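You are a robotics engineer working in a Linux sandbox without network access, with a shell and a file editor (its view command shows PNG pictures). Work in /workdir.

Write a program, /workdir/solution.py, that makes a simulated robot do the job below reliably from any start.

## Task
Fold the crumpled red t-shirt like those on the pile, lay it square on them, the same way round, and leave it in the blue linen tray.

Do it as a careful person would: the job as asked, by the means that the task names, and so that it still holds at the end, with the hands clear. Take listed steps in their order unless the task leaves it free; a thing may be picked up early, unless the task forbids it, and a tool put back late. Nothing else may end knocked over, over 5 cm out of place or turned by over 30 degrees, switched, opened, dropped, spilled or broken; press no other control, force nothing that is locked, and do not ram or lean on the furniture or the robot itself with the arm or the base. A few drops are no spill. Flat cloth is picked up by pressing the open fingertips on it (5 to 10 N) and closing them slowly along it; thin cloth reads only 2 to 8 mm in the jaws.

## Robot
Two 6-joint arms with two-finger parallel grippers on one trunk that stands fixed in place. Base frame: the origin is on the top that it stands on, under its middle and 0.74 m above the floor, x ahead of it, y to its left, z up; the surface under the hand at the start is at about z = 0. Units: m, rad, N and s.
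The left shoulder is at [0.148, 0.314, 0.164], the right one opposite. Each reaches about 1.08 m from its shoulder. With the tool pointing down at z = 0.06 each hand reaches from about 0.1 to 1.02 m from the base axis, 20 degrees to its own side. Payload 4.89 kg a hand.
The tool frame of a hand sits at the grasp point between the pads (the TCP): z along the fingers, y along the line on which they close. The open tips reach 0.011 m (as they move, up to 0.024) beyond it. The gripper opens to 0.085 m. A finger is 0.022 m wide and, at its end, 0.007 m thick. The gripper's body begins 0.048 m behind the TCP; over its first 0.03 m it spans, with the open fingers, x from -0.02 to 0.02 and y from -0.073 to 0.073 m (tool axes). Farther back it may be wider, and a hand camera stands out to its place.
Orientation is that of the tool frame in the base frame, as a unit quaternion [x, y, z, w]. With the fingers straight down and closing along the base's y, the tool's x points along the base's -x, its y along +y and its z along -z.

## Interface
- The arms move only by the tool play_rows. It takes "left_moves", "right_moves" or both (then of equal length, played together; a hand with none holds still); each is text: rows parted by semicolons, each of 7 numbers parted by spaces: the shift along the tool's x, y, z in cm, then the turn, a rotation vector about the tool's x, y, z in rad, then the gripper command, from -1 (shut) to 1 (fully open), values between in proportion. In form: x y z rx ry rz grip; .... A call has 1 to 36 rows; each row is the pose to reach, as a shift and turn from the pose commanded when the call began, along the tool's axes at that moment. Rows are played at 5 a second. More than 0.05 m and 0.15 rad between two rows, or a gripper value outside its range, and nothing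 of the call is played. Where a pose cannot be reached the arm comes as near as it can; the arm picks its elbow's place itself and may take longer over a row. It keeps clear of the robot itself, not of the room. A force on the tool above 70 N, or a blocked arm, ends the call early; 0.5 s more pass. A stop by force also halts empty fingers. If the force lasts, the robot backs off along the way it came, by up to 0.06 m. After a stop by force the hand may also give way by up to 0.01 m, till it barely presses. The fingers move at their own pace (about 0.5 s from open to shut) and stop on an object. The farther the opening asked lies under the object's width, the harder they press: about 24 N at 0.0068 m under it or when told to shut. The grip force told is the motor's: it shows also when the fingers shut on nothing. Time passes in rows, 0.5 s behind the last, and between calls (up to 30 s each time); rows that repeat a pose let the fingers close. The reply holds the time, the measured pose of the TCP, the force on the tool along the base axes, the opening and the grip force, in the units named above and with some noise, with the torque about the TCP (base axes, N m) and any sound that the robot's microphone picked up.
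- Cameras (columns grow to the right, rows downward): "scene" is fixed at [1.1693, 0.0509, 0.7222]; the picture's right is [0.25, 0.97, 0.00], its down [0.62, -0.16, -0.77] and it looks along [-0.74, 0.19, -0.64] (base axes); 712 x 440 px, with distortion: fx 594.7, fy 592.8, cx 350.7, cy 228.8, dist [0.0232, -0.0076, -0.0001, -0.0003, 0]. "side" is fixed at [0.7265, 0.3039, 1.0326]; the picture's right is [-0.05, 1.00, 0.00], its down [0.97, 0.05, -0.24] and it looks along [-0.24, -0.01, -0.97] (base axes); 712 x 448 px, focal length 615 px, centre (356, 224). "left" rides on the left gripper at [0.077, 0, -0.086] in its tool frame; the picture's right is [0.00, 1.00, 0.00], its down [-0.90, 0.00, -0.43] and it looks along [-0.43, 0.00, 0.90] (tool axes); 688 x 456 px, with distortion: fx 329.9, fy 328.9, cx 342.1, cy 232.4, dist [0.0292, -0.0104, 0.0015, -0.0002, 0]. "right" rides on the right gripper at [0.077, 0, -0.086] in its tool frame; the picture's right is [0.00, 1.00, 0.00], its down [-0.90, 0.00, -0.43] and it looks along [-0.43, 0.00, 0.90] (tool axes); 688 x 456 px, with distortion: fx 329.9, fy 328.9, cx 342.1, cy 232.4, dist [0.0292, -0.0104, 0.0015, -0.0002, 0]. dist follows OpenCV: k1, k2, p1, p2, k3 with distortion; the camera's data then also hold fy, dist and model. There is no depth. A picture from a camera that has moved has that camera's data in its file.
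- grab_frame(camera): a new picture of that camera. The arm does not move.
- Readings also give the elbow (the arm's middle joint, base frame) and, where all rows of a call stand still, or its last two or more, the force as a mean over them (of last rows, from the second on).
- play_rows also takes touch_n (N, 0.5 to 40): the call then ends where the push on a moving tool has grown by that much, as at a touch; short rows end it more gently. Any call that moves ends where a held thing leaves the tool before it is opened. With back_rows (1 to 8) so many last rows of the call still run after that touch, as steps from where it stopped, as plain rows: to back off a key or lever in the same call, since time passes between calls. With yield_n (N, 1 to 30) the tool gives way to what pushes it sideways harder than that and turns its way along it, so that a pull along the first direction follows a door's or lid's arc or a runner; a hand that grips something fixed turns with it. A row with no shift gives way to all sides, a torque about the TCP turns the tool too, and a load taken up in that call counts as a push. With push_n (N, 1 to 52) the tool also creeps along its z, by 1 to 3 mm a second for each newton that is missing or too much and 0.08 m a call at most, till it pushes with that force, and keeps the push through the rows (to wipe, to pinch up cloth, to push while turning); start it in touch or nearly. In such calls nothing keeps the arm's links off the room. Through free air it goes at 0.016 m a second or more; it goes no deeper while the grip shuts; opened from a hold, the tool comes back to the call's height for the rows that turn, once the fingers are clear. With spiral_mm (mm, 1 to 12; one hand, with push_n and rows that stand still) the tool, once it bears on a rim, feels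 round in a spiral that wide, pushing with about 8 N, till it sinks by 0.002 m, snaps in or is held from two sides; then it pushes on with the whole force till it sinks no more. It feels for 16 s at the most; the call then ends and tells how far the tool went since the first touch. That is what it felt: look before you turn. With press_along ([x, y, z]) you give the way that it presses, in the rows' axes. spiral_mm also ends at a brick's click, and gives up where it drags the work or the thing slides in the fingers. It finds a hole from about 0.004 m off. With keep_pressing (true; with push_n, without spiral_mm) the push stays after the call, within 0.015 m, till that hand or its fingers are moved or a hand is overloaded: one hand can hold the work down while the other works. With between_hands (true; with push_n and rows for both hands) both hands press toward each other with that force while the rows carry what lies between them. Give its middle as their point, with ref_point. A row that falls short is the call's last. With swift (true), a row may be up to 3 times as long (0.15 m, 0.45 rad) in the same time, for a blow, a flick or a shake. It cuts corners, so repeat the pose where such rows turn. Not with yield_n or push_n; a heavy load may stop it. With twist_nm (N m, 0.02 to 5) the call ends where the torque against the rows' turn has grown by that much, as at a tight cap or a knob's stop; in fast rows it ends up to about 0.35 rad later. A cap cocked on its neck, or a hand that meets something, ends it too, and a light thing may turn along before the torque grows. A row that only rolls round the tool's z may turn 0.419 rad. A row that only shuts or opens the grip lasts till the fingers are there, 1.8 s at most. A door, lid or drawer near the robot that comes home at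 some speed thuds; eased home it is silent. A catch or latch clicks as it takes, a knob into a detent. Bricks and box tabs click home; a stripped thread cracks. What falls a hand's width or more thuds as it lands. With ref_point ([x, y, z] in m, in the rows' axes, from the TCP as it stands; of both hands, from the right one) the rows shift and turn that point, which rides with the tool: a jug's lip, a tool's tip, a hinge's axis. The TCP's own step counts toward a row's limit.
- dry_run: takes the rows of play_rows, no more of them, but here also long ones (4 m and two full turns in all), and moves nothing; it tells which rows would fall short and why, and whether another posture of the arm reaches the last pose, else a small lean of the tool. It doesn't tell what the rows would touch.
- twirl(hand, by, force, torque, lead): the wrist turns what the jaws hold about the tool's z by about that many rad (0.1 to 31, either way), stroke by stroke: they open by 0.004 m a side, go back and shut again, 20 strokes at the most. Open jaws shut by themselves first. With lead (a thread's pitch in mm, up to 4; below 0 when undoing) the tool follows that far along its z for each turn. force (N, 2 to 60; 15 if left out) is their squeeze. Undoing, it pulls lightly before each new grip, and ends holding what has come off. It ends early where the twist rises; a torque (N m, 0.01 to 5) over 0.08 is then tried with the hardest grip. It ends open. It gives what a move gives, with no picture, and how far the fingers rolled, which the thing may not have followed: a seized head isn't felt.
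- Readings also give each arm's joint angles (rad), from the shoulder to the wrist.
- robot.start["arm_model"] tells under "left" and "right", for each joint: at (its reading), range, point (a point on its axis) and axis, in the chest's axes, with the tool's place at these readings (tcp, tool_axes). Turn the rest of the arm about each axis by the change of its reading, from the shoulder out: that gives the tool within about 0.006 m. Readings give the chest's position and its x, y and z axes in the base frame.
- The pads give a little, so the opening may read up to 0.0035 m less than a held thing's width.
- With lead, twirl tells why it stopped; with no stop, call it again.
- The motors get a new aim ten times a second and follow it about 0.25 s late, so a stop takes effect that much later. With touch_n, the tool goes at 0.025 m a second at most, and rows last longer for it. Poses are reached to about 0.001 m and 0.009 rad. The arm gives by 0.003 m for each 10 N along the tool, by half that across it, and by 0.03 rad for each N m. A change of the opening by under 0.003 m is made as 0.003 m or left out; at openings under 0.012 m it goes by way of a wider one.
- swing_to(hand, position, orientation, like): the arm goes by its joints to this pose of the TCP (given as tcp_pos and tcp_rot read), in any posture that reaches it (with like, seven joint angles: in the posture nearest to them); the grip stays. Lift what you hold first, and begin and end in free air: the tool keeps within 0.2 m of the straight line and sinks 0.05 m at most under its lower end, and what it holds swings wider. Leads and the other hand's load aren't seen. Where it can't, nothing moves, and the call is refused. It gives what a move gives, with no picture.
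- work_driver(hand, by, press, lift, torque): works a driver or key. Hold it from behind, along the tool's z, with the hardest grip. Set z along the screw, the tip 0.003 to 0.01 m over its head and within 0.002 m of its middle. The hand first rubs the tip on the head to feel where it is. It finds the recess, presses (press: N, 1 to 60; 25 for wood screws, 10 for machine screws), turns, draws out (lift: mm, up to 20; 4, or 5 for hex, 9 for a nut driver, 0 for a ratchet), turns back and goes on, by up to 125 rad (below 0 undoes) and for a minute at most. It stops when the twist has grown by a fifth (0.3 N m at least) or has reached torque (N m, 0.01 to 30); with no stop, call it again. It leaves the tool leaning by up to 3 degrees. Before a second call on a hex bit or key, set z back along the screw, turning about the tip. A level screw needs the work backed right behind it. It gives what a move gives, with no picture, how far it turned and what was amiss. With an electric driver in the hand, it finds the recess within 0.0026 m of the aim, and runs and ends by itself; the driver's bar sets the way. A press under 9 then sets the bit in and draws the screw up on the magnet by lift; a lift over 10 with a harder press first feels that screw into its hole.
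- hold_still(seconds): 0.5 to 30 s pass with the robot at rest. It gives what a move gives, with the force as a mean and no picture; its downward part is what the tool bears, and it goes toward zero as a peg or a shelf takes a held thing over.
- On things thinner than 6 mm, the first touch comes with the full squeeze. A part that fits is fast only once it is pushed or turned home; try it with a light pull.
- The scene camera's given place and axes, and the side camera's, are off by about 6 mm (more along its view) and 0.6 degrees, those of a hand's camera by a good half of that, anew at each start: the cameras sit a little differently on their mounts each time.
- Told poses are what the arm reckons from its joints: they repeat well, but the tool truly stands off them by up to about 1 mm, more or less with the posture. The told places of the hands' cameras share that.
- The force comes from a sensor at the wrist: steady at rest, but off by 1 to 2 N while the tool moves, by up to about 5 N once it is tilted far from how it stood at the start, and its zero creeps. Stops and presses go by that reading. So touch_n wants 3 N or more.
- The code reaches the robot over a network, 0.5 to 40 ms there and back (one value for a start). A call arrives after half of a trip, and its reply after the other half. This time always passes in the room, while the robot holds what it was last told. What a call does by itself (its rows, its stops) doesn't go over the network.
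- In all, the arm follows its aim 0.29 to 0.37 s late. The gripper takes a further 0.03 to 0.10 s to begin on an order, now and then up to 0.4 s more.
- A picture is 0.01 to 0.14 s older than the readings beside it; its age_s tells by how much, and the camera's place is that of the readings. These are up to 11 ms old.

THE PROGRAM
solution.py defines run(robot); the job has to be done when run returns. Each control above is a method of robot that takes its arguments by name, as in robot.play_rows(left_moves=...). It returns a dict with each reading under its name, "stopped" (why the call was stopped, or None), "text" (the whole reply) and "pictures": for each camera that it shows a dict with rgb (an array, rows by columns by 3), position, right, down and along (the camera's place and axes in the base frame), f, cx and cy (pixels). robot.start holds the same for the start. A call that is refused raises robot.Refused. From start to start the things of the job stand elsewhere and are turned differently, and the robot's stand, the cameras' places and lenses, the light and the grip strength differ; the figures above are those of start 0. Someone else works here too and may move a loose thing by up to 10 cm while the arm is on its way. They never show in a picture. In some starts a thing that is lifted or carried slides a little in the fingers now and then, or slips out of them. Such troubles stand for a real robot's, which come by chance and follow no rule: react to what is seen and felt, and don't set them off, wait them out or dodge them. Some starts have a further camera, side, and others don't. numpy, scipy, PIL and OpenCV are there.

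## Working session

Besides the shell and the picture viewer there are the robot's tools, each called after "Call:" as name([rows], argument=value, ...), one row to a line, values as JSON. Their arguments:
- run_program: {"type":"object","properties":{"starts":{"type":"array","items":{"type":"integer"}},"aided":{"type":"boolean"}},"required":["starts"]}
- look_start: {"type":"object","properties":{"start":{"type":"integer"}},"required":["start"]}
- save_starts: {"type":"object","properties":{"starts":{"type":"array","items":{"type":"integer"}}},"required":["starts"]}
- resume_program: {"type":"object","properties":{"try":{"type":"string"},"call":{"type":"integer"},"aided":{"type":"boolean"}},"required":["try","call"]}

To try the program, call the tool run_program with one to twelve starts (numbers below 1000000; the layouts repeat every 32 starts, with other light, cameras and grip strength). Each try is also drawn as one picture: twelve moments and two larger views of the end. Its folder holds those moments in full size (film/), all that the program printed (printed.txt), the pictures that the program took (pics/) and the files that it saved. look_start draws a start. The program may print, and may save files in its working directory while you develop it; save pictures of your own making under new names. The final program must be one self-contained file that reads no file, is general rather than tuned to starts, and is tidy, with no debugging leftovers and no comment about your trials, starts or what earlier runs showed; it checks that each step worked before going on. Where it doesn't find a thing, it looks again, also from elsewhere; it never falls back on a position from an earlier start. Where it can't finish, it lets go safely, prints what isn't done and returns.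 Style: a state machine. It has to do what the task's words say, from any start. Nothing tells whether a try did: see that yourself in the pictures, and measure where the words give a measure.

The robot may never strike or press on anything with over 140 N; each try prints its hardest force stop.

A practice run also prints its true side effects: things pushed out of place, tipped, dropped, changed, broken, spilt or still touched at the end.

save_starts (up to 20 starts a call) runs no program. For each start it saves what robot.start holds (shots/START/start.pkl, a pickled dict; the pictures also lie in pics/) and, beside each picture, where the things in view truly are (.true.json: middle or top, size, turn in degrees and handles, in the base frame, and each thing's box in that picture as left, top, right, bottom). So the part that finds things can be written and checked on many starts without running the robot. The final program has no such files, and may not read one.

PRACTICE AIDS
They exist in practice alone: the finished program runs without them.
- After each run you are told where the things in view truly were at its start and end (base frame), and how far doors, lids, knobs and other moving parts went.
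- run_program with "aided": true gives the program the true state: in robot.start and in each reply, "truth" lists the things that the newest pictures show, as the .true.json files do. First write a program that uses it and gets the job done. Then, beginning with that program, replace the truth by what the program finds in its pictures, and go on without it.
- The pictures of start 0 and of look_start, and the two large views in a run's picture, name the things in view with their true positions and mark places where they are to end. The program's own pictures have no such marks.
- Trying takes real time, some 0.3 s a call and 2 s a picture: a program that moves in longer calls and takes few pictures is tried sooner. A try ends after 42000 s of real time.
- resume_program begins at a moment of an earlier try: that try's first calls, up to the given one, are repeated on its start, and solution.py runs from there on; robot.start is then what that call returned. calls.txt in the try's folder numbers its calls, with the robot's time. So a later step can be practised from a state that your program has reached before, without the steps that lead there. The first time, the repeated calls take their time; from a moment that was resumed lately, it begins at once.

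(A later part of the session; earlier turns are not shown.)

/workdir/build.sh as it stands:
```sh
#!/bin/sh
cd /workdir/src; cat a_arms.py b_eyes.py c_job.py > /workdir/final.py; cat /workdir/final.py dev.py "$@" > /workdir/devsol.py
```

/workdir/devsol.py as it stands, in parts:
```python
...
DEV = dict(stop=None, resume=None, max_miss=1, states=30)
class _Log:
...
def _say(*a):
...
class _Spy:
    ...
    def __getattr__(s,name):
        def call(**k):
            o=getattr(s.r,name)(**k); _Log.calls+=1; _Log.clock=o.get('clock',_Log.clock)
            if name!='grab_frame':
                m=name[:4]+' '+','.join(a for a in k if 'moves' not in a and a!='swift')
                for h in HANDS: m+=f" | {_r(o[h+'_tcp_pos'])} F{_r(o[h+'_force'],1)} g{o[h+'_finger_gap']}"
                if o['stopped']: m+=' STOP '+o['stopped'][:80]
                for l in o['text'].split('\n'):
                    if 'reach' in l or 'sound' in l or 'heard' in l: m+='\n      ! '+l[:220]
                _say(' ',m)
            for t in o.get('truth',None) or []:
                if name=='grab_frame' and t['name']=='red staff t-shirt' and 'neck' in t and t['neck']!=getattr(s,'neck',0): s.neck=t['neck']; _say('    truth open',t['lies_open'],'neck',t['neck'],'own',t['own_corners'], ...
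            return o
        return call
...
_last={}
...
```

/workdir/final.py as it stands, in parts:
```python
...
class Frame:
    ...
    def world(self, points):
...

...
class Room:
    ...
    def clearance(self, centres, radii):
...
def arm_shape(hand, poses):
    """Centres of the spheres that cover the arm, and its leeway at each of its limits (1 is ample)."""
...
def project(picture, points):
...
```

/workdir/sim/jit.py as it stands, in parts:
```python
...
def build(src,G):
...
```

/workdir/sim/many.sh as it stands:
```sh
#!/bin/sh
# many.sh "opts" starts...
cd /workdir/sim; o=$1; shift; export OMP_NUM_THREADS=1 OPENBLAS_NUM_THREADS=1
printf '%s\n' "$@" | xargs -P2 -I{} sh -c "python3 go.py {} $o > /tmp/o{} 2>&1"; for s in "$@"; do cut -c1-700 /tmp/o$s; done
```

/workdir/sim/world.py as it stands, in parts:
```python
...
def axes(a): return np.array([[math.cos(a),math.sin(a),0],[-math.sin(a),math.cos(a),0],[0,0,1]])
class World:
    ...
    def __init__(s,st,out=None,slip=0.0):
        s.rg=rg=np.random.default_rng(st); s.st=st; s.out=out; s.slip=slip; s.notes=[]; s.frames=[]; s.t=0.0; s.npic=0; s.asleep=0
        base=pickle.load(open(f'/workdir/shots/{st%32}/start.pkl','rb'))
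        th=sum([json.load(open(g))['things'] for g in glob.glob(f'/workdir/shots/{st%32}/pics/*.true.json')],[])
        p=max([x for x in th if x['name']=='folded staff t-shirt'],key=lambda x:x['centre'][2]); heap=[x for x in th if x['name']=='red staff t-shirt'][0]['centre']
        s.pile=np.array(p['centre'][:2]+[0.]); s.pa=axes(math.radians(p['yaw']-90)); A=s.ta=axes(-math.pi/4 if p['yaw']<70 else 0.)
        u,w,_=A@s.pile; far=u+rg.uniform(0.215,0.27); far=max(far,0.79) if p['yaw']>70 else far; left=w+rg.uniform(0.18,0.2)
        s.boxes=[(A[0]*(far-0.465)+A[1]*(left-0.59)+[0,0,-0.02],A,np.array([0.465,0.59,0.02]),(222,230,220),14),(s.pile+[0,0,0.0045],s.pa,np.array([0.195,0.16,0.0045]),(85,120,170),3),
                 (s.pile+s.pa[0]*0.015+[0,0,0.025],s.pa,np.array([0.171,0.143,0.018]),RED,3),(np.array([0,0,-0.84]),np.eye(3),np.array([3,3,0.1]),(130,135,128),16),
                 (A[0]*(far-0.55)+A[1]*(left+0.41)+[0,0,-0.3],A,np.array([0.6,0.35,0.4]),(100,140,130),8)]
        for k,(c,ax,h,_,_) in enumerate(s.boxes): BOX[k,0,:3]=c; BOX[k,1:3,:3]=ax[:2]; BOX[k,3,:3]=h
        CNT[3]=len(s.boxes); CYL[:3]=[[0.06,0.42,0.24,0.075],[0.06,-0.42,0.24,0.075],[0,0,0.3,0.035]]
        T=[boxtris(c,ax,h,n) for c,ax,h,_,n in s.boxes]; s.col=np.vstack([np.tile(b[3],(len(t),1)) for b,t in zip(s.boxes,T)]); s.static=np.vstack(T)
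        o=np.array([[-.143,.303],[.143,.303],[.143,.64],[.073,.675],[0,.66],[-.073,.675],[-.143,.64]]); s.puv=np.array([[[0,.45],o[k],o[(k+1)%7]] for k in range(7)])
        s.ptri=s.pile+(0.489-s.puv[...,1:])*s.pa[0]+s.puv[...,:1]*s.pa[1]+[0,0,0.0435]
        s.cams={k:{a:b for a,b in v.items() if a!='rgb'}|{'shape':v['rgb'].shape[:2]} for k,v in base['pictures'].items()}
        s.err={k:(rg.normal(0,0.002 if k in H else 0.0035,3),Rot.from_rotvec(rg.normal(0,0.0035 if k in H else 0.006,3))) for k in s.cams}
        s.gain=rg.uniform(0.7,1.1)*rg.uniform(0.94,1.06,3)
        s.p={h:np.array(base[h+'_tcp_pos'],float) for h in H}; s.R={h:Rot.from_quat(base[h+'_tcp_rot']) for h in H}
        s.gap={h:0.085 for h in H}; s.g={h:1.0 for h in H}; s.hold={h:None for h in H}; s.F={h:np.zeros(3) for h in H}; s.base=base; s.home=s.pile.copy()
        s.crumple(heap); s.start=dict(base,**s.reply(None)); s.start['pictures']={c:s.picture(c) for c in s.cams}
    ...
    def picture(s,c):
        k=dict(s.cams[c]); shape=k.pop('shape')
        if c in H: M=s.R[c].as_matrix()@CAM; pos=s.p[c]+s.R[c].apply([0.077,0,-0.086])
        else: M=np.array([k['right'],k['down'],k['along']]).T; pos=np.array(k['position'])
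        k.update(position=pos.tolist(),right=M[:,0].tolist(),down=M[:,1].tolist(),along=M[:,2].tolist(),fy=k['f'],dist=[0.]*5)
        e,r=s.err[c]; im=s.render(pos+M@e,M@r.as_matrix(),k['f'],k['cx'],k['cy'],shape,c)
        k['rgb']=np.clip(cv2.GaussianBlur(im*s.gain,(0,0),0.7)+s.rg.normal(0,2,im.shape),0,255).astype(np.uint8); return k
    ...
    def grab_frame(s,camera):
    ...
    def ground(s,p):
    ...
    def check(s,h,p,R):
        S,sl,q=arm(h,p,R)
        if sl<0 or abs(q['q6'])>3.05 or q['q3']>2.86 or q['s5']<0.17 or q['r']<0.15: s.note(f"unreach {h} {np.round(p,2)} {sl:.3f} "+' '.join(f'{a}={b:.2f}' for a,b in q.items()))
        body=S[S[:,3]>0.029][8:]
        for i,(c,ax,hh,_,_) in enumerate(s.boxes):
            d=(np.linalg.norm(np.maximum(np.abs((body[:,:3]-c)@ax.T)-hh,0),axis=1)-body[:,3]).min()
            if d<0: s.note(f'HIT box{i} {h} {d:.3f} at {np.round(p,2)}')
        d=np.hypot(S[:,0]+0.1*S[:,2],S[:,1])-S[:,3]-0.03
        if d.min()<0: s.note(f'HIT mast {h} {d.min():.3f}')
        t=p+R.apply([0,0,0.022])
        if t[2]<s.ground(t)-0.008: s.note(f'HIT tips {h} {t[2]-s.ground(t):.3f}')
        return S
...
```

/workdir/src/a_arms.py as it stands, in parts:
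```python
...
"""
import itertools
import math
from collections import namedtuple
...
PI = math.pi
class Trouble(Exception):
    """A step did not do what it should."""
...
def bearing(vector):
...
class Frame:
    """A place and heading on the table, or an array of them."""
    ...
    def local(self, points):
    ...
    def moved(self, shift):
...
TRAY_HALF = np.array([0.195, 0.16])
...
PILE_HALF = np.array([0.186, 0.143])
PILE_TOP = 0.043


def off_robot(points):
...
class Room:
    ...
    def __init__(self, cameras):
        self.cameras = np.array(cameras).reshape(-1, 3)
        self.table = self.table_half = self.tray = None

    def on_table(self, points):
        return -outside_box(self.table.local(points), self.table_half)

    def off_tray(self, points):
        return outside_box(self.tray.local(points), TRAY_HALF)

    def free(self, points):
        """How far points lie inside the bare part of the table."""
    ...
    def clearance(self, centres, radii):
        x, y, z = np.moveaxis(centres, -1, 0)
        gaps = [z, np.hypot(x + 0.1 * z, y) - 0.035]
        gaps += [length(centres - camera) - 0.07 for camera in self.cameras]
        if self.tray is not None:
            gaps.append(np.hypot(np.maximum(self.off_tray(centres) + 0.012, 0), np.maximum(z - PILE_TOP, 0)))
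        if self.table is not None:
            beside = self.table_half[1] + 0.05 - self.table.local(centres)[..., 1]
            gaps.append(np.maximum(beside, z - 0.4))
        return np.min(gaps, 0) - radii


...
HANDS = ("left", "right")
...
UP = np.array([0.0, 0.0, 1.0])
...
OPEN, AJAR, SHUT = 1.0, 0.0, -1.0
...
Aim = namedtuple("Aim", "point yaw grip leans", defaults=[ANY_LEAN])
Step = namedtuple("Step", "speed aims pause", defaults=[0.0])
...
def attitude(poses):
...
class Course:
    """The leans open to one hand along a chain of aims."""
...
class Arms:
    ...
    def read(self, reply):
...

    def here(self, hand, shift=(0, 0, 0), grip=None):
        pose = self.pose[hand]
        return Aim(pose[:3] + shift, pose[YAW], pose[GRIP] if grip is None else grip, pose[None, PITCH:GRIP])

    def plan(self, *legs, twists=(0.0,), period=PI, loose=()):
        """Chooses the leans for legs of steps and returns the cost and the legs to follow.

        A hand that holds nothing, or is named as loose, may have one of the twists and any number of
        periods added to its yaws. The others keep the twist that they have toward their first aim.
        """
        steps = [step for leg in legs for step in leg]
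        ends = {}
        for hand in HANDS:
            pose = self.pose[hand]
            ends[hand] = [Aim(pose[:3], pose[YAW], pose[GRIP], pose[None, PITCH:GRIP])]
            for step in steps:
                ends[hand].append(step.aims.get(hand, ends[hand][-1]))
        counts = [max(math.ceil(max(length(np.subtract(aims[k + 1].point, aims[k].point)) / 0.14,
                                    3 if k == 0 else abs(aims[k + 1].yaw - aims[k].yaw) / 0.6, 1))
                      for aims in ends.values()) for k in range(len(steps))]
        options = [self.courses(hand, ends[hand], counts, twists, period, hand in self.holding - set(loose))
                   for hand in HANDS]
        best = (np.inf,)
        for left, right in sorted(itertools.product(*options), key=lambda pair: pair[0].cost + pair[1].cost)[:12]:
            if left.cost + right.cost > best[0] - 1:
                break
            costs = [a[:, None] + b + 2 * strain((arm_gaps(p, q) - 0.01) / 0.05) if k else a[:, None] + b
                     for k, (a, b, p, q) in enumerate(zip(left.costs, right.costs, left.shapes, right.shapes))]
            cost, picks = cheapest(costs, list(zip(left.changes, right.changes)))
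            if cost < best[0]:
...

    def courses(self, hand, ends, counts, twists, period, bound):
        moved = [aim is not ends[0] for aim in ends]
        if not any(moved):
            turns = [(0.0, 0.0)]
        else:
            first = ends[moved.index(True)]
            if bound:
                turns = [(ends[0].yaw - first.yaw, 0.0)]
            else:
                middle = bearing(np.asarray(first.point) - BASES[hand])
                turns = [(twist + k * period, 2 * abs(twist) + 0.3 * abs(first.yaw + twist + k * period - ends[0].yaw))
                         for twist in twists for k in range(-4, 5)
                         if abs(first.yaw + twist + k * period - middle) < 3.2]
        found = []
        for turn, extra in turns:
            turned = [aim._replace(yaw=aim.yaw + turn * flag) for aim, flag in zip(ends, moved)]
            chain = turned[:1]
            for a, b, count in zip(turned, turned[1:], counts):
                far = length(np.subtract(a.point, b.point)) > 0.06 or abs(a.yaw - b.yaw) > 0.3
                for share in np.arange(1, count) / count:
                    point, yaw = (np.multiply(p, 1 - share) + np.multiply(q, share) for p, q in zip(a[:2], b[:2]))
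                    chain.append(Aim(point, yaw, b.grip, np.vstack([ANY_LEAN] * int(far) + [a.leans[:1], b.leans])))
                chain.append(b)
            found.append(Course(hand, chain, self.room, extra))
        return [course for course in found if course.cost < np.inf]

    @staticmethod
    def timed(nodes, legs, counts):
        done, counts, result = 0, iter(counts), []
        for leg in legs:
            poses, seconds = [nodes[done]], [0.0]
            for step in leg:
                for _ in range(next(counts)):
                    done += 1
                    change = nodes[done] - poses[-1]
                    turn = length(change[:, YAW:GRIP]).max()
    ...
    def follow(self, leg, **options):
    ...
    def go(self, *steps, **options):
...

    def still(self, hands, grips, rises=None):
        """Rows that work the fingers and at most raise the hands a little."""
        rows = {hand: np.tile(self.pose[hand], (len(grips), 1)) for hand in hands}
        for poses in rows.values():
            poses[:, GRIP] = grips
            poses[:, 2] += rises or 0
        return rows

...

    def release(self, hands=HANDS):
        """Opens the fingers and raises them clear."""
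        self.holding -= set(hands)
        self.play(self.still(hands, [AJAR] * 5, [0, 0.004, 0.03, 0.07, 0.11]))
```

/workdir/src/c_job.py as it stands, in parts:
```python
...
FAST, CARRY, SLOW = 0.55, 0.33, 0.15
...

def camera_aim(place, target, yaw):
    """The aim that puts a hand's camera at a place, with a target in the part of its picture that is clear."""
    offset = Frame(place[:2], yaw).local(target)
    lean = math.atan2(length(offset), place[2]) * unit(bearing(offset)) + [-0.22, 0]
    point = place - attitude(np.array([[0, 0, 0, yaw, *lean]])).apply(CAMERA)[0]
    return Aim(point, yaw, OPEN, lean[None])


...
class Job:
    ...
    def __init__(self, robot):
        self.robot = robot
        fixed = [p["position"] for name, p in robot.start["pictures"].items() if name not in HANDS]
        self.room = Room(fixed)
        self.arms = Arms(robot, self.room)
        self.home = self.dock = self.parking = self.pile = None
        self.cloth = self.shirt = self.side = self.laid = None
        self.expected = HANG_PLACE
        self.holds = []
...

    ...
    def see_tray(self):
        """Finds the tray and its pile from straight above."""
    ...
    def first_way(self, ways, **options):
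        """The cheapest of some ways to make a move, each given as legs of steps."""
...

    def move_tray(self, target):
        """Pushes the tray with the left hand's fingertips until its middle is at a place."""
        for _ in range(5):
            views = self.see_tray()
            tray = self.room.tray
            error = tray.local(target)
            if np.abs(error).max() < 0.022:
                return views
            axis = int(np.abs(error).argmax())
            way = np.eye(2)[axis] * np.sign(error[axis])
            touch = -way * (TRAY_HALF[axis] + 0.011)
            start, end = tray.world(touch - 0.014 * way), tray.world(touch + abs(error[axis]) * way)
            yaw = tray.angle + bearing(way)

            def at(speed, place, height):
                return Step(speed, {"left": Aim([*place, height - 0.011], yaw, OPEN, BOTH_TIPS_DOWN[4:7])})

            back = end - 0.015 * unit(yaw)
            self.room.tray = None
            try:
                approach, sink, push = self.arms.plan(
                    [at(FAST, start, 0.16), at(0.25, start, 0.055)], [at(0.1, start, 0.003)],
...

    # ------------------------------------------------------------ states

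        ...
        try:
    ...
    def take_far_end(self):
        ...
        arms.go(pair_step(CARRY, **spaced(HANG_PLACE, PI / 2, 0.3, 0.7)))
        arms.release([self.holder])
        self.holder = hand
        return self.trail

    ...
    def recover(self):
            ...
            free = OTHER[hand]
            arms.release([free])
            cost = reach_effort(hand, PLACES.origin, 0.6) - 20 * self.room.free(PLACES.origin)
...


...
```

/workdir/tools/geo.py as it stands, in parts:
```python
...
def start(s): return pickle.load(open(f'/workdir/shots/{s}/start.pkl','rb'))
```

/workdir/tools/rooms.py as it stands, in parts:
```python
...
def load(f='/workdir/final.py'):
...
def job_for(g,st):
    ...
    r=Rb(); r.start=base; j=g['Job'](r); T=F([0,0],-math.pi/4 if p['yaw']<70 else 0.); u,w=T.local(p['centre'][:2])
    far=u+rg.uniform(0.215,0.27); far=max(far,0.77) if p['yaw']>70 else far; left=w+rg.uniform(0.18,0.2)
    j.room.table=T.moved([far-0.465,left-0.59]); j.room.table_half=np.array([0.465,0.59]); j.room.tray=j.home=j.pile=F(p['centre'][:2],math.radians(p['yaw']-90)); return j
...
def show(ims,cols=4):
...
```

View /workdir/view/o.jpg

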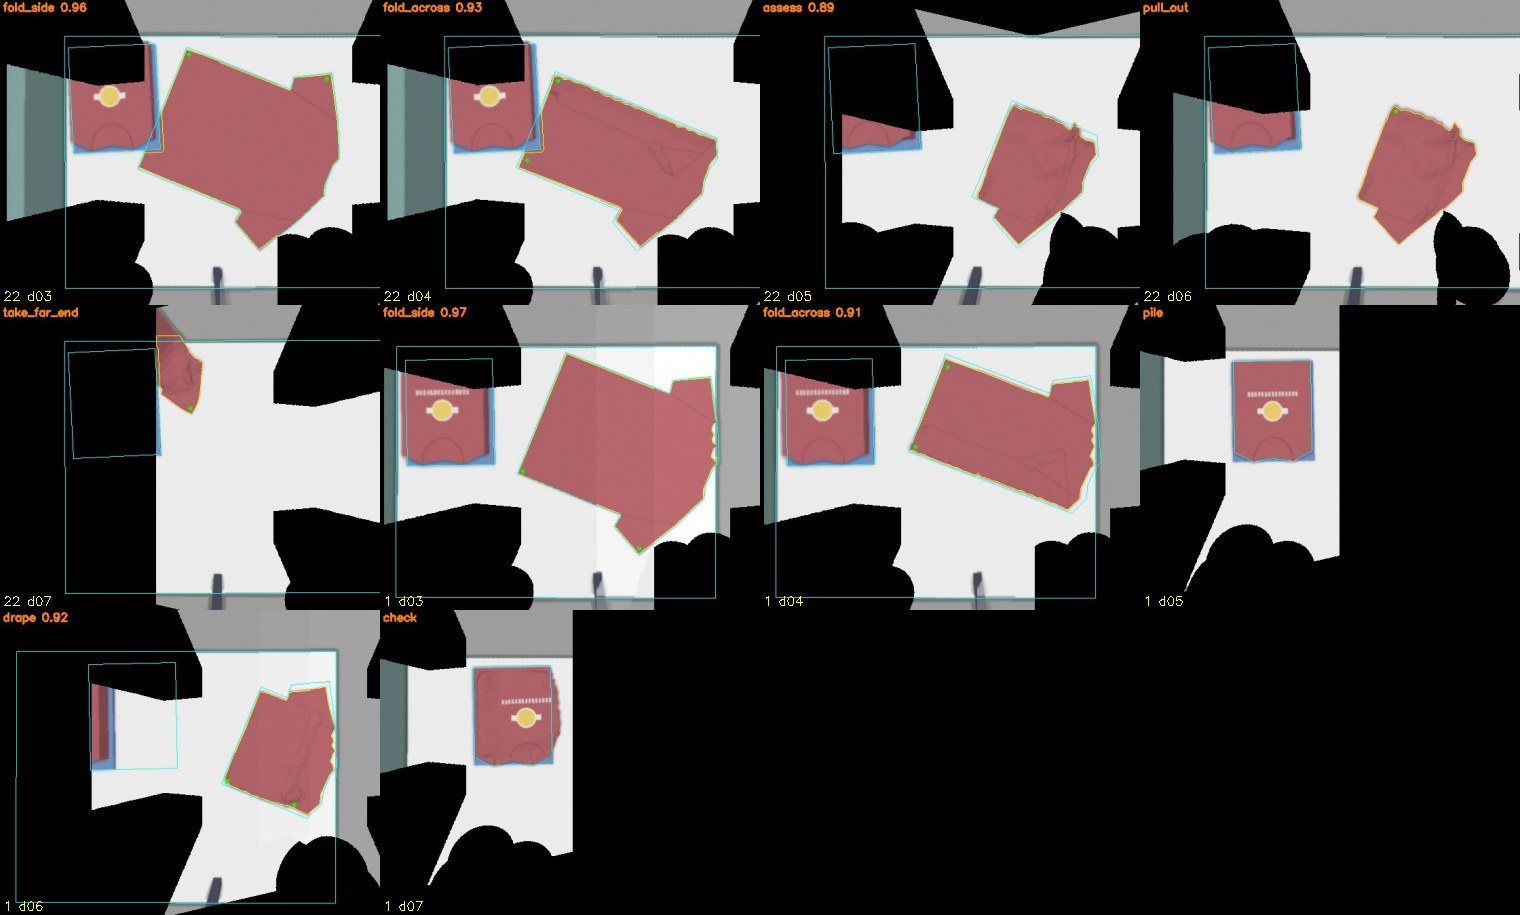

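```bash
cd /workdir; cat > /tmp/t.py <<'E'
import sys; sys.path.insert(0,'/workdir/tools'); from rooms import *
g=load(); globals().update(g); ims=[]
j=job_for(g,22); tray=j.home; j.room.tray=None; print(j.room.table.origin,j.room.cameras)
p=tray.world([0,0.185])
for yaw in (-1.52,1.62):
  for pitch in (-0.4,-0.2,0,0.2,0.4):
    sh,lee=arm_shape('left',np.array([[*p,-0.008,yaw,pitch,0,1]])); c=j.room.clearance(sh[:,MOVING],RADII[MOVING])[0]
    print(yaw,pitch,lee.round(1),c.min().round(3),c.argmin()+5,sh[0,c.argmin()+5].round(2))
E
python3 /tmp/t.py; python3 - <<'E'
import json,glob
for s in (0,1,22,4,13):
    th={t['name']:t for g in glob.glob(f'/workdir/shots/{s}/pics/*.true.json') for t in json.load(open(g))['things']}
    p=th['blue linen tray']['centre']
    print(s,p,[(n,t.get('centre') or t.get('top'),t.get('size')) for n,t in th.items() if 'shirt' not in n and 'linen' not in n and (t.get('centre') or [0,0,-1])[2]>0])
E
```

```text
[ 0.37914908 -0.02601409] [[1.1005 0.6275 0.7231]
 [0.33   0.2012 0.9946]]
-1.52 -0.4 [[9.3 3.9 7.8 3.1 2.6 8. ]] -0.006 29 [0.6  0.59 0.13]
-1.52 -0.2 [[9.2 4.  7.9 3.4 2.4 8.2]] -0.032 29 [0.6  0.62 0.12]
-1.52 0 [[8.9 4.2 8.1 3.5 2.2 8.3]] -0.067 16 [0.45 0.63 0.26]
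-1.52 0.2 [[8.5 4.4 8.4 3.4 2.  8.5]] -0.107 16 [0.44 0.67 0.26]
-1.52 0.4 [[8.1 4.8 8.8 3.2 1.7 8.7]] -0.147 16 [0.44 0.71 0.26]
1.62 -0.4 [[8.1 4.8 8.8 3.2 5.  8.7]] -0.147 16 [0.44 0.71 0.26]
1.62 -0.2 [[8.5 4.5 8.4 3.4 4.7 8.5]] -0.107 16 [0.44 0.67 0.26]
1.62 0 [[8.9 4.2 8.1 3.5 4.5 8.3]] -0.067 16 [0.45 0.63 0.26]
1.62 0.2 [[9.2 4.  7.9 3.4 4.3 8.2]] -0.028 16 [0.46 0.59 0.24]
1.62 0.4 [[9.3 3.9 7.8 3.1 4.1 8. ]] 0.009 16 [0.47 0.56 0.22]
0 [0.546, 0.483, 0.005] [('burger press plunger', [0.44, 0.82, 0.302], None), ('salad spinner lid', [0.155, 0.855, 0.255], None), ('salad spinner basket', [0.15, 0.855, 0.169], None)]
1 [0.578, 0.546, 0.005] [('burger press plunger', [0.44, 0.87, 0.302], None)]
22 [0.608, 0.384, 0.005] [('burger press plunger', [0.49, 0.72, 0.302], None)]
4 [0.529, 0.297, 0.005] [('burger press plunger', [0.714, 0.587, 0.302], None)]
13 [0.561, 0.542, 0.005] [('burger press plunger', [0.44, 0.87, 0.302], None)]
```

```bash
cd /workdir; cat > /tmp/t.py <<'E'
import sys; sys.path.insert(0,'/workdir/tools'); from rooms import *
g=load(); globals().update(g); ims=[]
d=pickle.load(open('shots/0/start.pkl','rb'))
X,Y=np.meshgrid(np.arange(0.95,0.0,-0.0022),np.arange(1.0,0.5,-0.0022),indexing='ij')
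for z in (0,0.06,0.1,0.13,0.16,0.2):
    P=np.dstack([X,Y,X*0+z]).astype('f4'); o=[]
    for c in ('scene','side','left'):
        p=d['pictures'][c]; px_,_=project(p,P); o.append((cv2.remap(p['rgb'],px_.astype('f4'),None,1)/255.)**0.7)
    im=(np.dstack([o[0][...,1],o[1][...,1],o[2][...,1]])*255).astype(np.uint8).copy(); cv2.putText(im,str(z),(3,15),0,0.5,(255,255,255),1)
    for y in (0.6,0.7,0.8,0.9): cv2.line(im,(int((1-y)/0.0022),0),(int((1-y)/0.0022),430),(0,255,255),1)
    ims.append(im)
show(ims,6)
E
python3 /tmp/t.py
```

```text
Traceback (most recent call last):
  File "/tmp/t.py", line 8, in <module>
    p=d['pictures'][c]; px_,_=project(p,P); o.append((cv2.remap(p['rgb'],px_.astype('f4'),None,1)/255.)**0.7)
                              ~~~~~~~^^^^^
  File "/workdir/final.py", line 413, in project
    k1, k2, p1, p2, k3 = picture.get("dist") or [0] * 5
                         ^^^^^^^^^^^^^^^^^^^^^^^^^^^^^^
ValueError: The truth value of an array with more than one element is ambiguous. Use a.any() or a.all()
```

View /workdir/view/o.jpg

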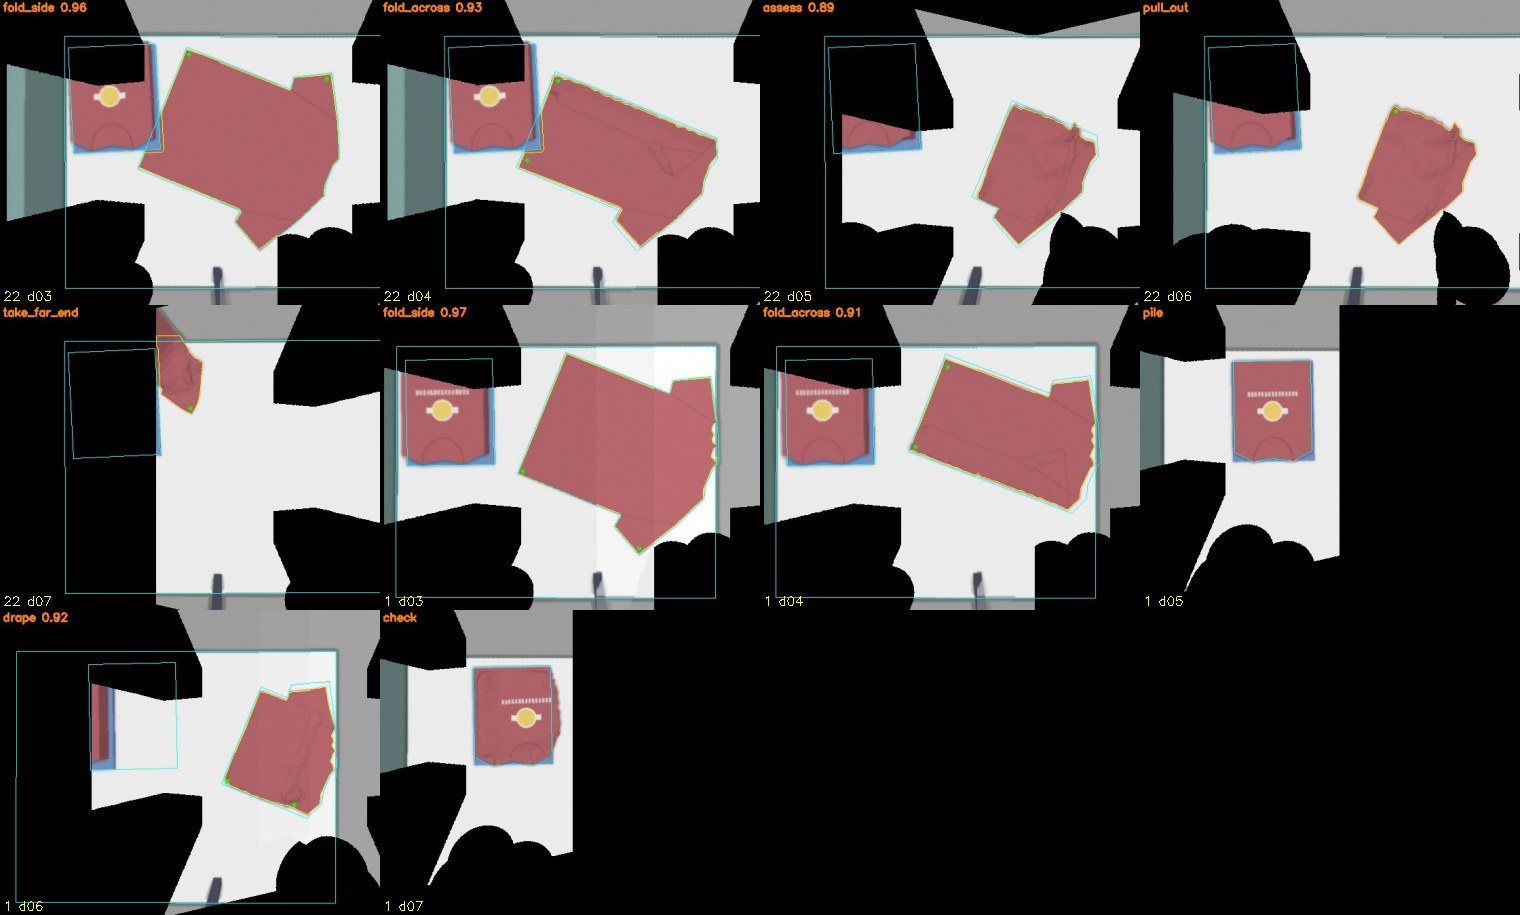

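```bash
cd /workdir; rm -f view/o.jpg; sed -i 's/picture.get("dist") or \[0\] \* 5/np.float32(picture.get("dist", [0] * 5))/' src/b_eyes.py; ./build.sh; python3 -c "
import pickle;d=pickle.load(open('shots/0/start.pkl','rb'))
for c,p in d['pictures'].items(): print(c,{k:(type(v).__name__) for k,v in p.items()})
print({k:type(v).__name__ for k,v in d.items()})"; python3 /tmp/t.py
```

```text
scene {'position': 'ndarray', 'right': 'ndarray', 'down': 'ndarray', 'along': 'ndarray', 'f': 'float', 'cx': 'float', 'cy': 'float', 'fy': 'float', 'dist': 'ndarray', 'model': 'str', 'age_s': 'float', 'rgb': 'ndarray'}
right {'position': 'ndarray', 'right': 'ndarray', 'down': 'ndarray', 'along': 'ndarray', 'f': 'float', 'cx': 'float', 'cy': 'float', 'fy': 'float', 'dist': 'ndarray', 'model': 'str', 'age_s': 'float', 'rgb': 'ndarray'}
left {'position': 'ndarray', 'right': 'ndarray', 'down': 'ndarray', 'along': 'ndarray', 'f': 'float', 'cx': 'float', 'cy': 'float', 'fy': 'float', 'dist': 'ndarray', 'model': 'str', 'age_s': 'float', 'rgb': 'ndarray'}
side {'position': 'ndarray', 'right': 'ndarray', 'down': 'ndarray', 'along': 'ndarray', 'f': 'float', 'cx': 'float', 'cy': 'float', 'age_s': 'float', 'rgb': 'ndarray'}
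{'stopped': 'NoneType', 'text': 'str', 'clock': 'float', 'left_tcp_pos': 'list', 'left_tcp_rot': 'list', 'left_force': 'list', 'left_moment': 'list', 'left_finger_gap': 'float', 'left_grip_force': 'float', 'left_joint angles': 'list', 'left_elbow': 'list', 'right_tcp_pos': 'list', 'right_tcp_rot': 'list', 'right_force': 'list', 'right_moment': 'list', 'right_finger_gap': 'float', 'right_grip_force': 'float', 'right_joint angles': 'list', 'right_elbow': 'list', 'chest position': 'list', 'chest axes': 'list', 'pictures': 'dict', 'arm_model': 'dict'}
```

View /workdir/view/o.jpg

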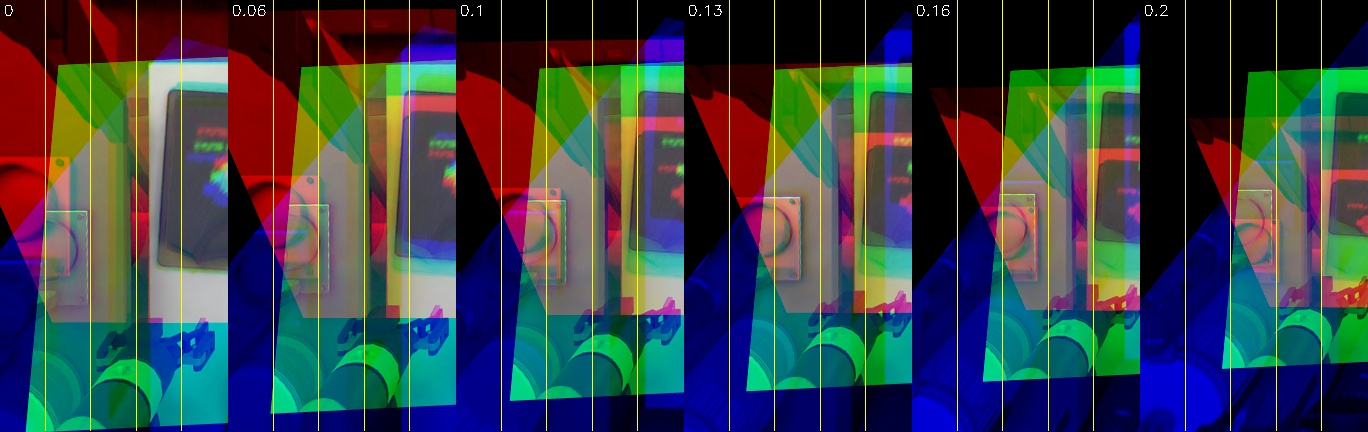

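```bash
cd /workdir; python3 - <<'E'
p='src/c_job.py'; s=open(p).read()
a=s.index('    def move_tray'); b=s.index('    # ------------------------------------------------------------ states')
s=s[:a]+'''    def move_tray(self, target):
        """Pushes the tray with the left hand's fingertips until its middle is at a place."""
        for _ in range(5):
            views = self.see_tray()
            tray = self.room.tray
            error = tray.local(target)
            if np.abs(error).max() < 0.022:
                return views
            axis = int(np.abs(error).argmax())
            approach, sink, push = self.first_way(push_ways(tray, axis, error[axis]), period=2 * PI,
                                                  room=self.room.for_pushing())
            self.arms.follow(approach)
            if self.arms.follow(sink, touch_n=6):
                self.arms.go(Step(SLOW, {"left": self.arms.here("left", self.arms.backward("left", 0.12))}),
                             room=self.room.for_pushing())
                continue
            self.arms.follow(push)
            self.room.tray = tray.moved(np.eye(2)[axis] * error[axis])
        raise Trouble("the tray does not go where it is pushed")

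'''+s[b:]
s=s.replace('''def camera_aim(''','''def push_ways(tray, axis, distance):
    """Ways to set the open fingertips beside the tray and push it along one of its axes.

    On its left the hand leans over the tray, as the counter overhangs there.
    """
    way = np.eye(2)[axis] * np.sign(distance)
    lean, slant, aside = (0.35, 0.24, 0.02) if way[1] < 0 else (-0.12, -0.1, 0)
    side = Frame(tray.world([aside, 0] - way * (TRAY_HALF[axis] + 0.011)), tray.angle + bearing(way))
    low = 0.002 + 0.011 * abs(math.sin(lean))

    def at(speed, ahead, height, turn):
        place = side.world([ahead + slant * height - 0.011 * math.sin(lean), 0])
        aim = Aim([*place, height - 0.011], side.angle + turn, OPEN, np.array([[-lean * math.cos(turn), 0]]))
        return Step(speed, {"left": aim})

    end = abs(distance)
    return [([at(FAST, -0.008, 0.19, turn), at(0.25, -0.008, 0.075, turn)], [at(0.1, -0.008, low, turn)],
             [at(0.1, end, low, turn), at(0.1, end - 0.02, low + 0.004, turn), at(0.3, end - 0.03, 0.19, turn)])
            for turn in (0, PI)]


def camera_aim(''')
s=s.replace("        arms.release([self.holder])\n","        arms.release([self.holder], rise=0)\n").replace("arms.release([free])","arms.release([free], rise=0)")
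open(p,'w').write(s)
p='src/a_arms.py'; s=open(p).read()
s=s.replace('''        self.table = self.table_half = self.tray = None
''','''        self.table = self.table_half = self.tray = None
        self.slack = 0.0

    def for_pushing(self):
        """The same room for a hand that has to touch the tray and come close to the counter."""
        room = copy.copy(self)
        room.tray, room.slack = None, 0.035
        return room
''')
s=s.replace('''            beside = self.table_half[1] + 0.05 - self.table.local(centres)[..., 1]
            gaps.append(np.maximum(beside, z - 0.4))
''','''            beside = self.table_half[1] - self.table.local(centres)[..., 1]
            gaps += [np.maximum(beside + self.slack, z - COUNTER_TOP), np.maximum(beside + 0.08, z - CLUTTER_TOP)]
''')
s=s.replace("PILE_TOP = 0.043\n","PILE_TOP = 0.043\nCOUNTER_TOP, CLUTTER_TOP = 0.125, 0.4\n").replace("import itertools\n","import copy\nimport itertools\n")
s=s.replace("np.hypot(x + 0.1 * z, y) - 0.035","np.hypot(x + 0.1 * z, y) - 0.045")
s=s.replace("period=PI, loose=()):","period=PI, loose=(), room=None):")
s=s.replace('''        options = [self.courses(hand, ends[hand], counts, twists, period, hand in self.holding - set(loose))
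                   for hand in HANDS]''','''        bound = self.holding - set(loose)
        options = [self.courses(hand, ends[hand], counts, twists, period, hand in bound, room or self.room)
                   for hand in HANDS]''')
s=s.replace("    def courses(self, hand, ends, counts, twists, period, bound):","    @staticmethod\n    def courses(hand, ends, counts, twists, period, bound, room):").replace("Course(hand, chain, self.room, extra)","Course(hand, chain, room, extra)")
s=s.replace('''    def release(self, hands=HANDS):''','''    def release(self, hands=HANDS, rise=0.11):''').replace("[0, 0.004, 0.03, 0.07, 0.11]))","rise * np.array([0, 0.04, 0.27, 0.64, 1])))")
s=s.replace("rises=None):","rises=0.0):").replace("rises or 0","rises")
s=s.replace('''    def here(self''','''    def backward(self, hand, distance):
        return attitude(self.pose[hand][None]).apply(-distance * UP)[0]

    def here(self''')
open(p,'w').write(s)
p='sim/world.py'; s=open(p).read()
s=s.replace("left=w+rg.uniform(0.18,0.2)","left=w+rg.uniform(0.175,0.19)").replace("(A[0]*(far-0.55)+A[1]*(left+0.41)+[0,0,-0.3],A,np.array([0.6,0.35,0.4])","(A[0]*(far-0.275-0.6)+A[1]*(left+0.35)+[0,0,0.1],A,np.array([0.6,0.35,0.02])")
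s=s.replace("if t[2]<s.ground(t)-0.008:","if t[2]<s.ground(t)-0.008 and s.g[h]<0.9:").replace("fy=k['f'],dist=[0.]*5","fy=k['f'],dist=np.zeros(5)")
open(p,'w').write(s)
E
sed -i 's/rg.uniform(0.18,0.2)/rg.uniform(0.175,0.19)/' tools/rooms.py
./build.sh;  sim/many.sh "states=14 every=2.5 'flat=(0.45,-0.11,-112,1)'" 22 1 0 13; sed -n '/STATE fetch/,$p' sim/out/22/log.txt | cut -c1-150
```

```text
22 38s t=64 (np.False_, 'tray 0.015 edges(near far right left) [-2.1 -1.7 -1.2  5.3] fill 0.90 neck [-0.158  0.096  0.03 ] up True top 0.072') []
   survey make_room assess fold_side fold_across measure fetch_tray drape check finish
1 34s t=68 (np.False_, 'tray 0.014 edges(near far right left) [-1.9 -1.2  6.2 -2.4] fill 0.87 neck [-0.16  -0.087  0.03 ] up True top 0.074') []
   survey make_room assess fold_side fold_across measure fetch_tray drape check finish
0 30s t=67 (np.False_, 'tray 0.011 edges(near far right left) [-1.9 -1.2  5.5 -1.7] fill 0.90 neck [-0.16  -0.068  0.029] up True top 0.075') []
   survey make_room assess fold_side fold_across measure fetch_tray drape check finish
13 31s t=68 (np.False_, 'tray 0.015 edges(near far right left) [-2.  -0.   5.  -2.3] fill 0.91 neck [-0.161 -0.073  0.026] up True top 0.074') []
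   survey make_room assess fold_side fold_across measure fetch_tray drape check finish
   17s t= 25.3 #22 STATE fetch_tray
   18s t= 27.0 #23   play  | [0.61, 0.433, 0.519] F[-0.4, -0.4, -0.0] g0.085 | [0.406, -0.42, 0.445] F[0.2, -0.3, 0.1] g0.085
   18s t= 27.0 #24   tray (0.610,0.377,2.9) seen 1.00
   19s t= 28.7 #25   play  | [0.622, 0.535, 0.085] F[-0.4, -0.1, -0.1] g0.085 | [0.406, -0.42, 0.445] F[-1.0, 0.2, 0.1] g0.085
   21s t= 32.1 #26   play touch_n | [0.621, 0.552, 0.015] F[0.4, -1.1, 0.2] g0.085 | [0.406, -0.42, 0.445] F[-0.2, -0.2, 0.4] g0.085
   22s t= 34.4 #27   play  | [0.626, 0.449, 0.2] F[0.4, -0.0, -0.8] g0.085 | [0.406, -0.42, 0.445] F[0.1, -0.3, -0.0] g0.085
   22s t= 35.7 #28   play  | [0.614, 0.353, 0.519] F[0.7, 0.4, -0.1] g0.085 | [0.406, -0.42, 0.445] F[-0.5, 0.1, -0.8] g0.085
   23s t= 35.7 #29   tray (0.614,0.303,2.9) seen 1.00
   23s t= 35.7 #29   pile (0.614,0.303,363.0)
   23s t= 35.7 #29 STATE drape
   25s t= 38.0 #30   play  | [0.568, -0.143, 0.03] F[1.0, -0.2, -0.5] g0.0425 | [0.46, -0.378, 0.03] F[0.2, -0.1, -0.7] g0.0425
   25s t= 39.3 #31   play push_n | [0.568, -0.143, 0.023] F[0.4, -0.7, 0.6] g0.003 | [0.46, -0.378, 0.023] F[0.2, -0.1, 0.1] g0.003
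   28s t= 47.0 #32   play  | [0.785, 0.256, 0.27] F[-1.3, -0.2, -1.2] g0.003 | [0.511, 0.236, 0.268] F[1.6, 0.5, -1.0] g0.003
   30s t= 49.1 #33   play  | [0.776, 0.437, 0.087] F[-0.5, 0.1, -0.3] g0.003 | [0.502, 0.416, 0.085] F[0.8, -0.2, -0.5] g0.003
   31s t= 50.6 #34   play  | [0.776, 0.437, 0.197] F[-0.2, -0.1, -0.4] g0.0425 | [0.502, 0.416, 0.195] F[-0.7, 0.1, -0.4] g0.0425
   31s t= 50.6 #34 STATE check
   32s t= 52.9 #35   play  | [0.614, 0.36, 0.499] F[0.3, -0.7, -0.6] g0.085 | [0.4, -0.42, 0.446] F[-0.1, 0.4, -0.4] g0.085
   32s t= 52.9 #36 STATE finish
   33s t= 53.6 #37   play  | [0.614, 0.359, 0.519] F[-0.3, 0.2, 0.2] g0.085 | [0.4, -0.42, 0.446] F[0.0, -0.1, -0.3] g0.085
   33s t= 53.6 #38   tray (0.613,0.303,3.1) seen 1.00
   34s t= 55.3 #39   play  | [0.623, 0.115, 0.086] F[0.3, -0.2, 0.1] g0.085 | [0.4, -0.42, 0.446] F[-0.4, -0.1, 0.7] g0.085
   35s t= 58.7 #40   play touch_n | [0.623, 0.122, 0.014] F[-0.3, -0.6, -0.7] g0.085 | [0.4, -0.42, 0.446] F[-0.5, -0.3, -0.4] g0.085
   37s t= 61.0 #41   play  | [0.621, 0.156, 0.201] F[0.0, -0.2, 0.4] g0.085 | [0.4, -0.42, 0.446] F[-0.5, -0.4, 0.1] g0.085
   37s t= 62.3 #42   play  | [0.609, 0.433, 0.519] F[-0.3, 0.5, 0.1] g0.085 | [0.4, -0.42, 0.446] F[-0.2, -0.3, 0.4] g0.085
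   38s t= 62.3 #43   tray (0.610,0.363,182.8) seen 1.00
   38s t= 64.0 #44   play  | [0.406, 0.42, 0.445] F[-0.1, -0.0, 0.3] g0.085 | [0.4, -0.42, 0.446] F[0.4, 0.1, -0.2] g0.085
   38s t= 64.0 #44 END
```

```bash
cd /workdir; python3 - <<'E'
p='src/dev.py'; s=open(p).read()
s=s.replace("""                _say(' ',m)
""","""                _say(' ',m)
                if DEV.get('film') and name=='play_rows' and min(o['left_finger_gap'],o['right_finger_gap'])<0.02 and 'push_n' not in k:
                    f=s.r.grab_frame(camera='scene'); _Log.calls+=1; cv2.imwrite(f"{_Log.dir}/c{_Log.calls:03d}_{_last.get('state','')}.jpg",(255*(f['pictures']['scene']['rgb'][:,:,::-1]/255.)**0.7).astype(np.uint8),[1,85])
""")
open(p,'w').write(s)
E
cat > real.sh <<'E'
#!/bin/sh
# real.sh "DEV options" [extra src]
cd /workdir; o=$1; shift; ./build.sh "$@"; cp devsol.py solution.py; echo "DEV.update($o)" >> solution.py
E
chmod +x real.sh; ./real.sh "stop='make_room'"
```

```text
(no output)
```

Call:
run_program(starts=[22,1,4,13], aided=true)

```text
start 22: the program ran to its end; ended at 4 s after 5 calls; force stops 0; side effects: none; picture: runs/006_start22/film.png
truly, at the start (base frame, m): blue linen tray inside top [0.608, 0.384, 0.004], turned 92.0 degrees; red staff t-shirt middle [0.64, -0.015, 0.039], its own corners (two of the hem, then the upper outer ends) [[0.769, -0.045, 0.002], [0.688, -0.029, 0.002], [0.646, 0.054, 0.001], [0.732, -0.127, 0.001]], the middle of its top edge [0.519, -0.018, 0.002], 14% lying open; folded staff t-shirt middle [0.609, 0.38, 0.033], turned 93.0 degrees; folded staff t-shirt middle [0.602, 0.382, 0.013], turned 91.0 degrees; blue linen tray middle [0.608, 0.384, 0.005], turned 92.0 degrees; burger press plunger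 middle [0.49, 0.72, 0.302], slid to -0.0 (shut 0.0, open 0.085)
truly, at the end (base frame, m): blue linen tray inside top [0.608, 0.384, 0.004], turned 92.0 degrees; red staff t-shirt middle [0.64, -0.015, 0.039], its own corners (two of the hem, then the upper outer ends) [[0.769, -0.045, 0.002], [0.688, -0.029, 0.002], [0.646, 0.054, 0.001], [0.732, -0.127, 0.001]], the middle of its top edge [0.519, -0.018, 0.002], 14% lying open; burger press plunger middle [0.49, 0.72, 0.302], slid to -0.0 (shut 0.0, open 0.085)
truly, parts that move: burger press plunger slides from 0 (shut) to 85 (open) mm: -0 at the start, -0 to -0 on the way, -0 at the end

start 1: the program ran to its end; ended at 5 s after 5 calls; force stops 0; side effects: none; picture: runs/006_start1/film.png
truly, at the start (base frame, m): blue linen tray inside top [0.578, 0.546, 0.004], turned 90.0 degrees; red staff t-shirt middle [0.572, 0.05, 0.039], its own corners (two of the hem, then the upper outer ends) [[0.695, 0.002, 0.002], [0.617, 0.029, 0.002], [0.587, 0.117, 0.001], [0.648, -0.074, 0.001]], the middle of its top edge [0.451, 0.063, 0.002], 14% lying open; burger press plunger middle [0.44, 0.87, 0.302], slid to -0.0 (shut 0.0, open 0.085); folded staff t-shirt middle [0.58, 0.543, 0.033], turned 91.0 degrees; folded staff t-shirt middle [0.572, 0.546, 0.013], turned 90.0 degrees; blue linen tray middle [0.578, 0.546, 0.005], turned 90.0 degrees
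truly, at the end (base frame, m): blue linen tray inside top [0.578, 0.546, 0.004], turned 90.0 degrees; red staff t-shirt middle [0.572, 0.05, 0.039], its own corners (two of the hem, then the upper outer ends) [[0.695, 0.002, 0.002], [0.617, 0.029, 0.002], [0.587, 0.117, 0.001], [0.648, -0.074, 0.001]], the middle of its top edge [0.451, 0.063, 0.002], 14% lying open; burger press plunger middle [0.44, 0.87, 0.302], slid to -0.0 (shut 0.0, open 0.085)
truly, parts that move: burger press plunger slides from 0 (shut) to 85 (open) mm: -0 at the start, -0 to -0 on the way, -0 at the end

start 4: the program ran to its end; ended at 4 s after 5 calls; force stops 0; side effects: none; picture: runs/006_start4/film.png
truly, at the start (base frame, m): blue linen tray inside top [0.529, 0.297, 0.004], turned 49.0 degrees; red staff t-shirt middle [0.259, -0.034, 0.039], its own corners (two of the hem, then the upper outer ends) [[0.274, -0.166, 0.002], [0.262, -0.084, 0.002], [0.326, -0.017, 0.001], [0.184, -0.159, 0.001]], the middle of its top edge [0.216, 0.079, 0.002], 14% lying open; burger press plunger middle [0.714, 0.587, 0.302], slid to -0.0 (shut 0.0, open 0.085); folded staff t-shirt middle [0.528, 0.293, 0.033], turned 50.0 degrees; folded staff t-shirt middle [0.522, 0.297, 0.013], turned 48.0 degrees; blue linen tray middle [0.529, 0.297, 0.005], turned 49.0 degrees
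truly, at the end (base frame, m): blue linen tray inside top [0.529, 0.297, 0.004], turned 49.0 degrees; red staff t-shirt middle [0.259, -0.034, 0.039], its own corners (two of the hem, then the upper outer ends) [[0.274, -0.166, 0.002], [0.262, -0.084, 0.002], [0.326, -0.017, 0.001], [0.184, -0.159, 0.001]], the middle of its top edge [0.216, 0.079, 0.002], 14% lying open; burger press plunger middle [0.714, 0.587, 0.302], slid to -0.0 (shut 0.0, open 0.085)
truly, parts that move: burger press plunger slides from 0 (shut) to 85 (open) mm: -0 at the start, -0 to -0 on the way, -0 at the end

start 13: the program ran to its end; ended at 4 s after 5 calls; force stops 0; side effects: none; picture: runs/006_start13/film.png
truly, at the start (base frame, m): blue linen tray inside top [0.561, 0.542, 0.004], turned 90.0 degrees; red staff t-shirt middle [0.668, 0.123, 0.039], its own corners (two of the hem, then the upper outer ends) [[0.786, 0.063, 0.002], [0.711, 0.098, 0.002], [0.69, 0.189, 0.001], [0.731, -0.008, 0.001]], the middle of its top edge [0.549, 0.149, 0.002], 14% lying open; folded staff t-shirt middle [0.562, 0.539, 0.033], turned 91.0 degrees; folded staff t-shirt middle [0.554, 0.542, 0.013], turned 90.0 degrees; blue linen tray middle [0.561, 0.542, 0.005], turned 90.0 degrees; burger press plunger middle [0.44, 0.87, 0.302], slid to -0.0 (shut 0.0, open 0.085)
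truly, at the end (base frame, m): blue linen tray inside top [0.561, 0.542, 0.004], turned 90.0 degrees; red staff t-shirt middle [0.668, 0.123, 0.039], its own corners (two of the hem, then the upper outer ends) [[0.786, 0.063, 0.002], [0.711, 0.098, 0.002], [0.69, 0.189, 0.001], [0.731, -0.008, 0.001]], the middle of its top edge [0.549, 0.149, 0.002], 14% lying open; burger press plunger middle [0.44, 0.87, 0.302], slid to -0.0 (shut 0.0, open 0.085)
truly, parts that move: burger press plunger slides from 0 (shut) to 85 (open) mm: -0 at the start, -0 to -0 on the way, -0 at the end
```

```bash
cd /workdir; rm -f view/o.jpg; grep -hv "play\|truth" runs/006_*/log.txt | cut -c1-150; python3 tools/dm.py 4 420 runs/006_*/d0[12]*.jpg
```

```text
    0s t=  0.0 #0 STATE survey
   12s t=  2.1 #3   tray (0.586,0.538,180.0) seen 0.84
   23s t=  4.6 #5   tray (0.581,0.542,-0.0) seen 1.00
   23s t=  4.6 #5   pile (0.586,0.540,361.8)
   23s t=  4.6 #5   table (0.343,0.118,359.4) [0.467, 0.596]
   24s t=  4.6 #5   cloth area 0.043 hidden 0.0000 up True at [0.578, 0.032]
   24s t=  4.6 #5 STATE make_room
   24s t=  4.6 #5 END
    0s t=  0.0 #0 STATE survey
   11s t=  2.0 #3   tray (0.558,0.533,180.0) seen 0.88
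   22s t=  4.4 #5   tray (0.558,0.537,-0.0) seen 1.00
   22s t=  4.4 #5   pile (0.564,0.535,360.8)
   22s t=  4.4 #5   table (0.335,0.118,360.0) [0.469, 0.597]
   23s t=  4.4 #5   cloth area 0.043 hidden 0.0000 up True at [0.673, 0.104]
   23s t=  4.4 #5 STATE make_room
   23s t=  4.4 #5 END
    0s t=  0.0 #0 STATE survey
   11s t=  2.0 #3   tray (0.610,0.381,2.0) seen 0.96
   21s t=  4.2 #5   tray (0.609,0.383,1.7) seen 1.00
   21s t=  4.2 #5   pile (0.615,0.381,2.9)
   21s t=  4.2 #5   table (0.448,-0.027,-0.0) [0.415, 0.6]
   22s t=  4.2 #5   cloth area 0.042 hidden 0.0000 up True at [0.653, -0.03]
   22s t=  4.2 #5 STATE make_room
   22s t=  4.2 #5 END
    0s t=  0.0 #0 STATE survey
   11s t=  1.9 #3   tray (0.527,0.290,139.2) seen 1.00
   21s t=  4.1 #5   tray (0.529,0.292,139.2) seen 1.00
   21s t=  4.1 #5   pile (0.531,0.287,320.5)
   22s t=  4.1 #5   table (0.207,0.156,315.2) [0.427, 0.509]
   22s t=  4.1 #5   cloth area 0.043 hidden 0.0000 up True at [0.255, -0.051]
   22s t=  4.1 #5 STATE make_room
   22s t=  4.1 #5 END
```

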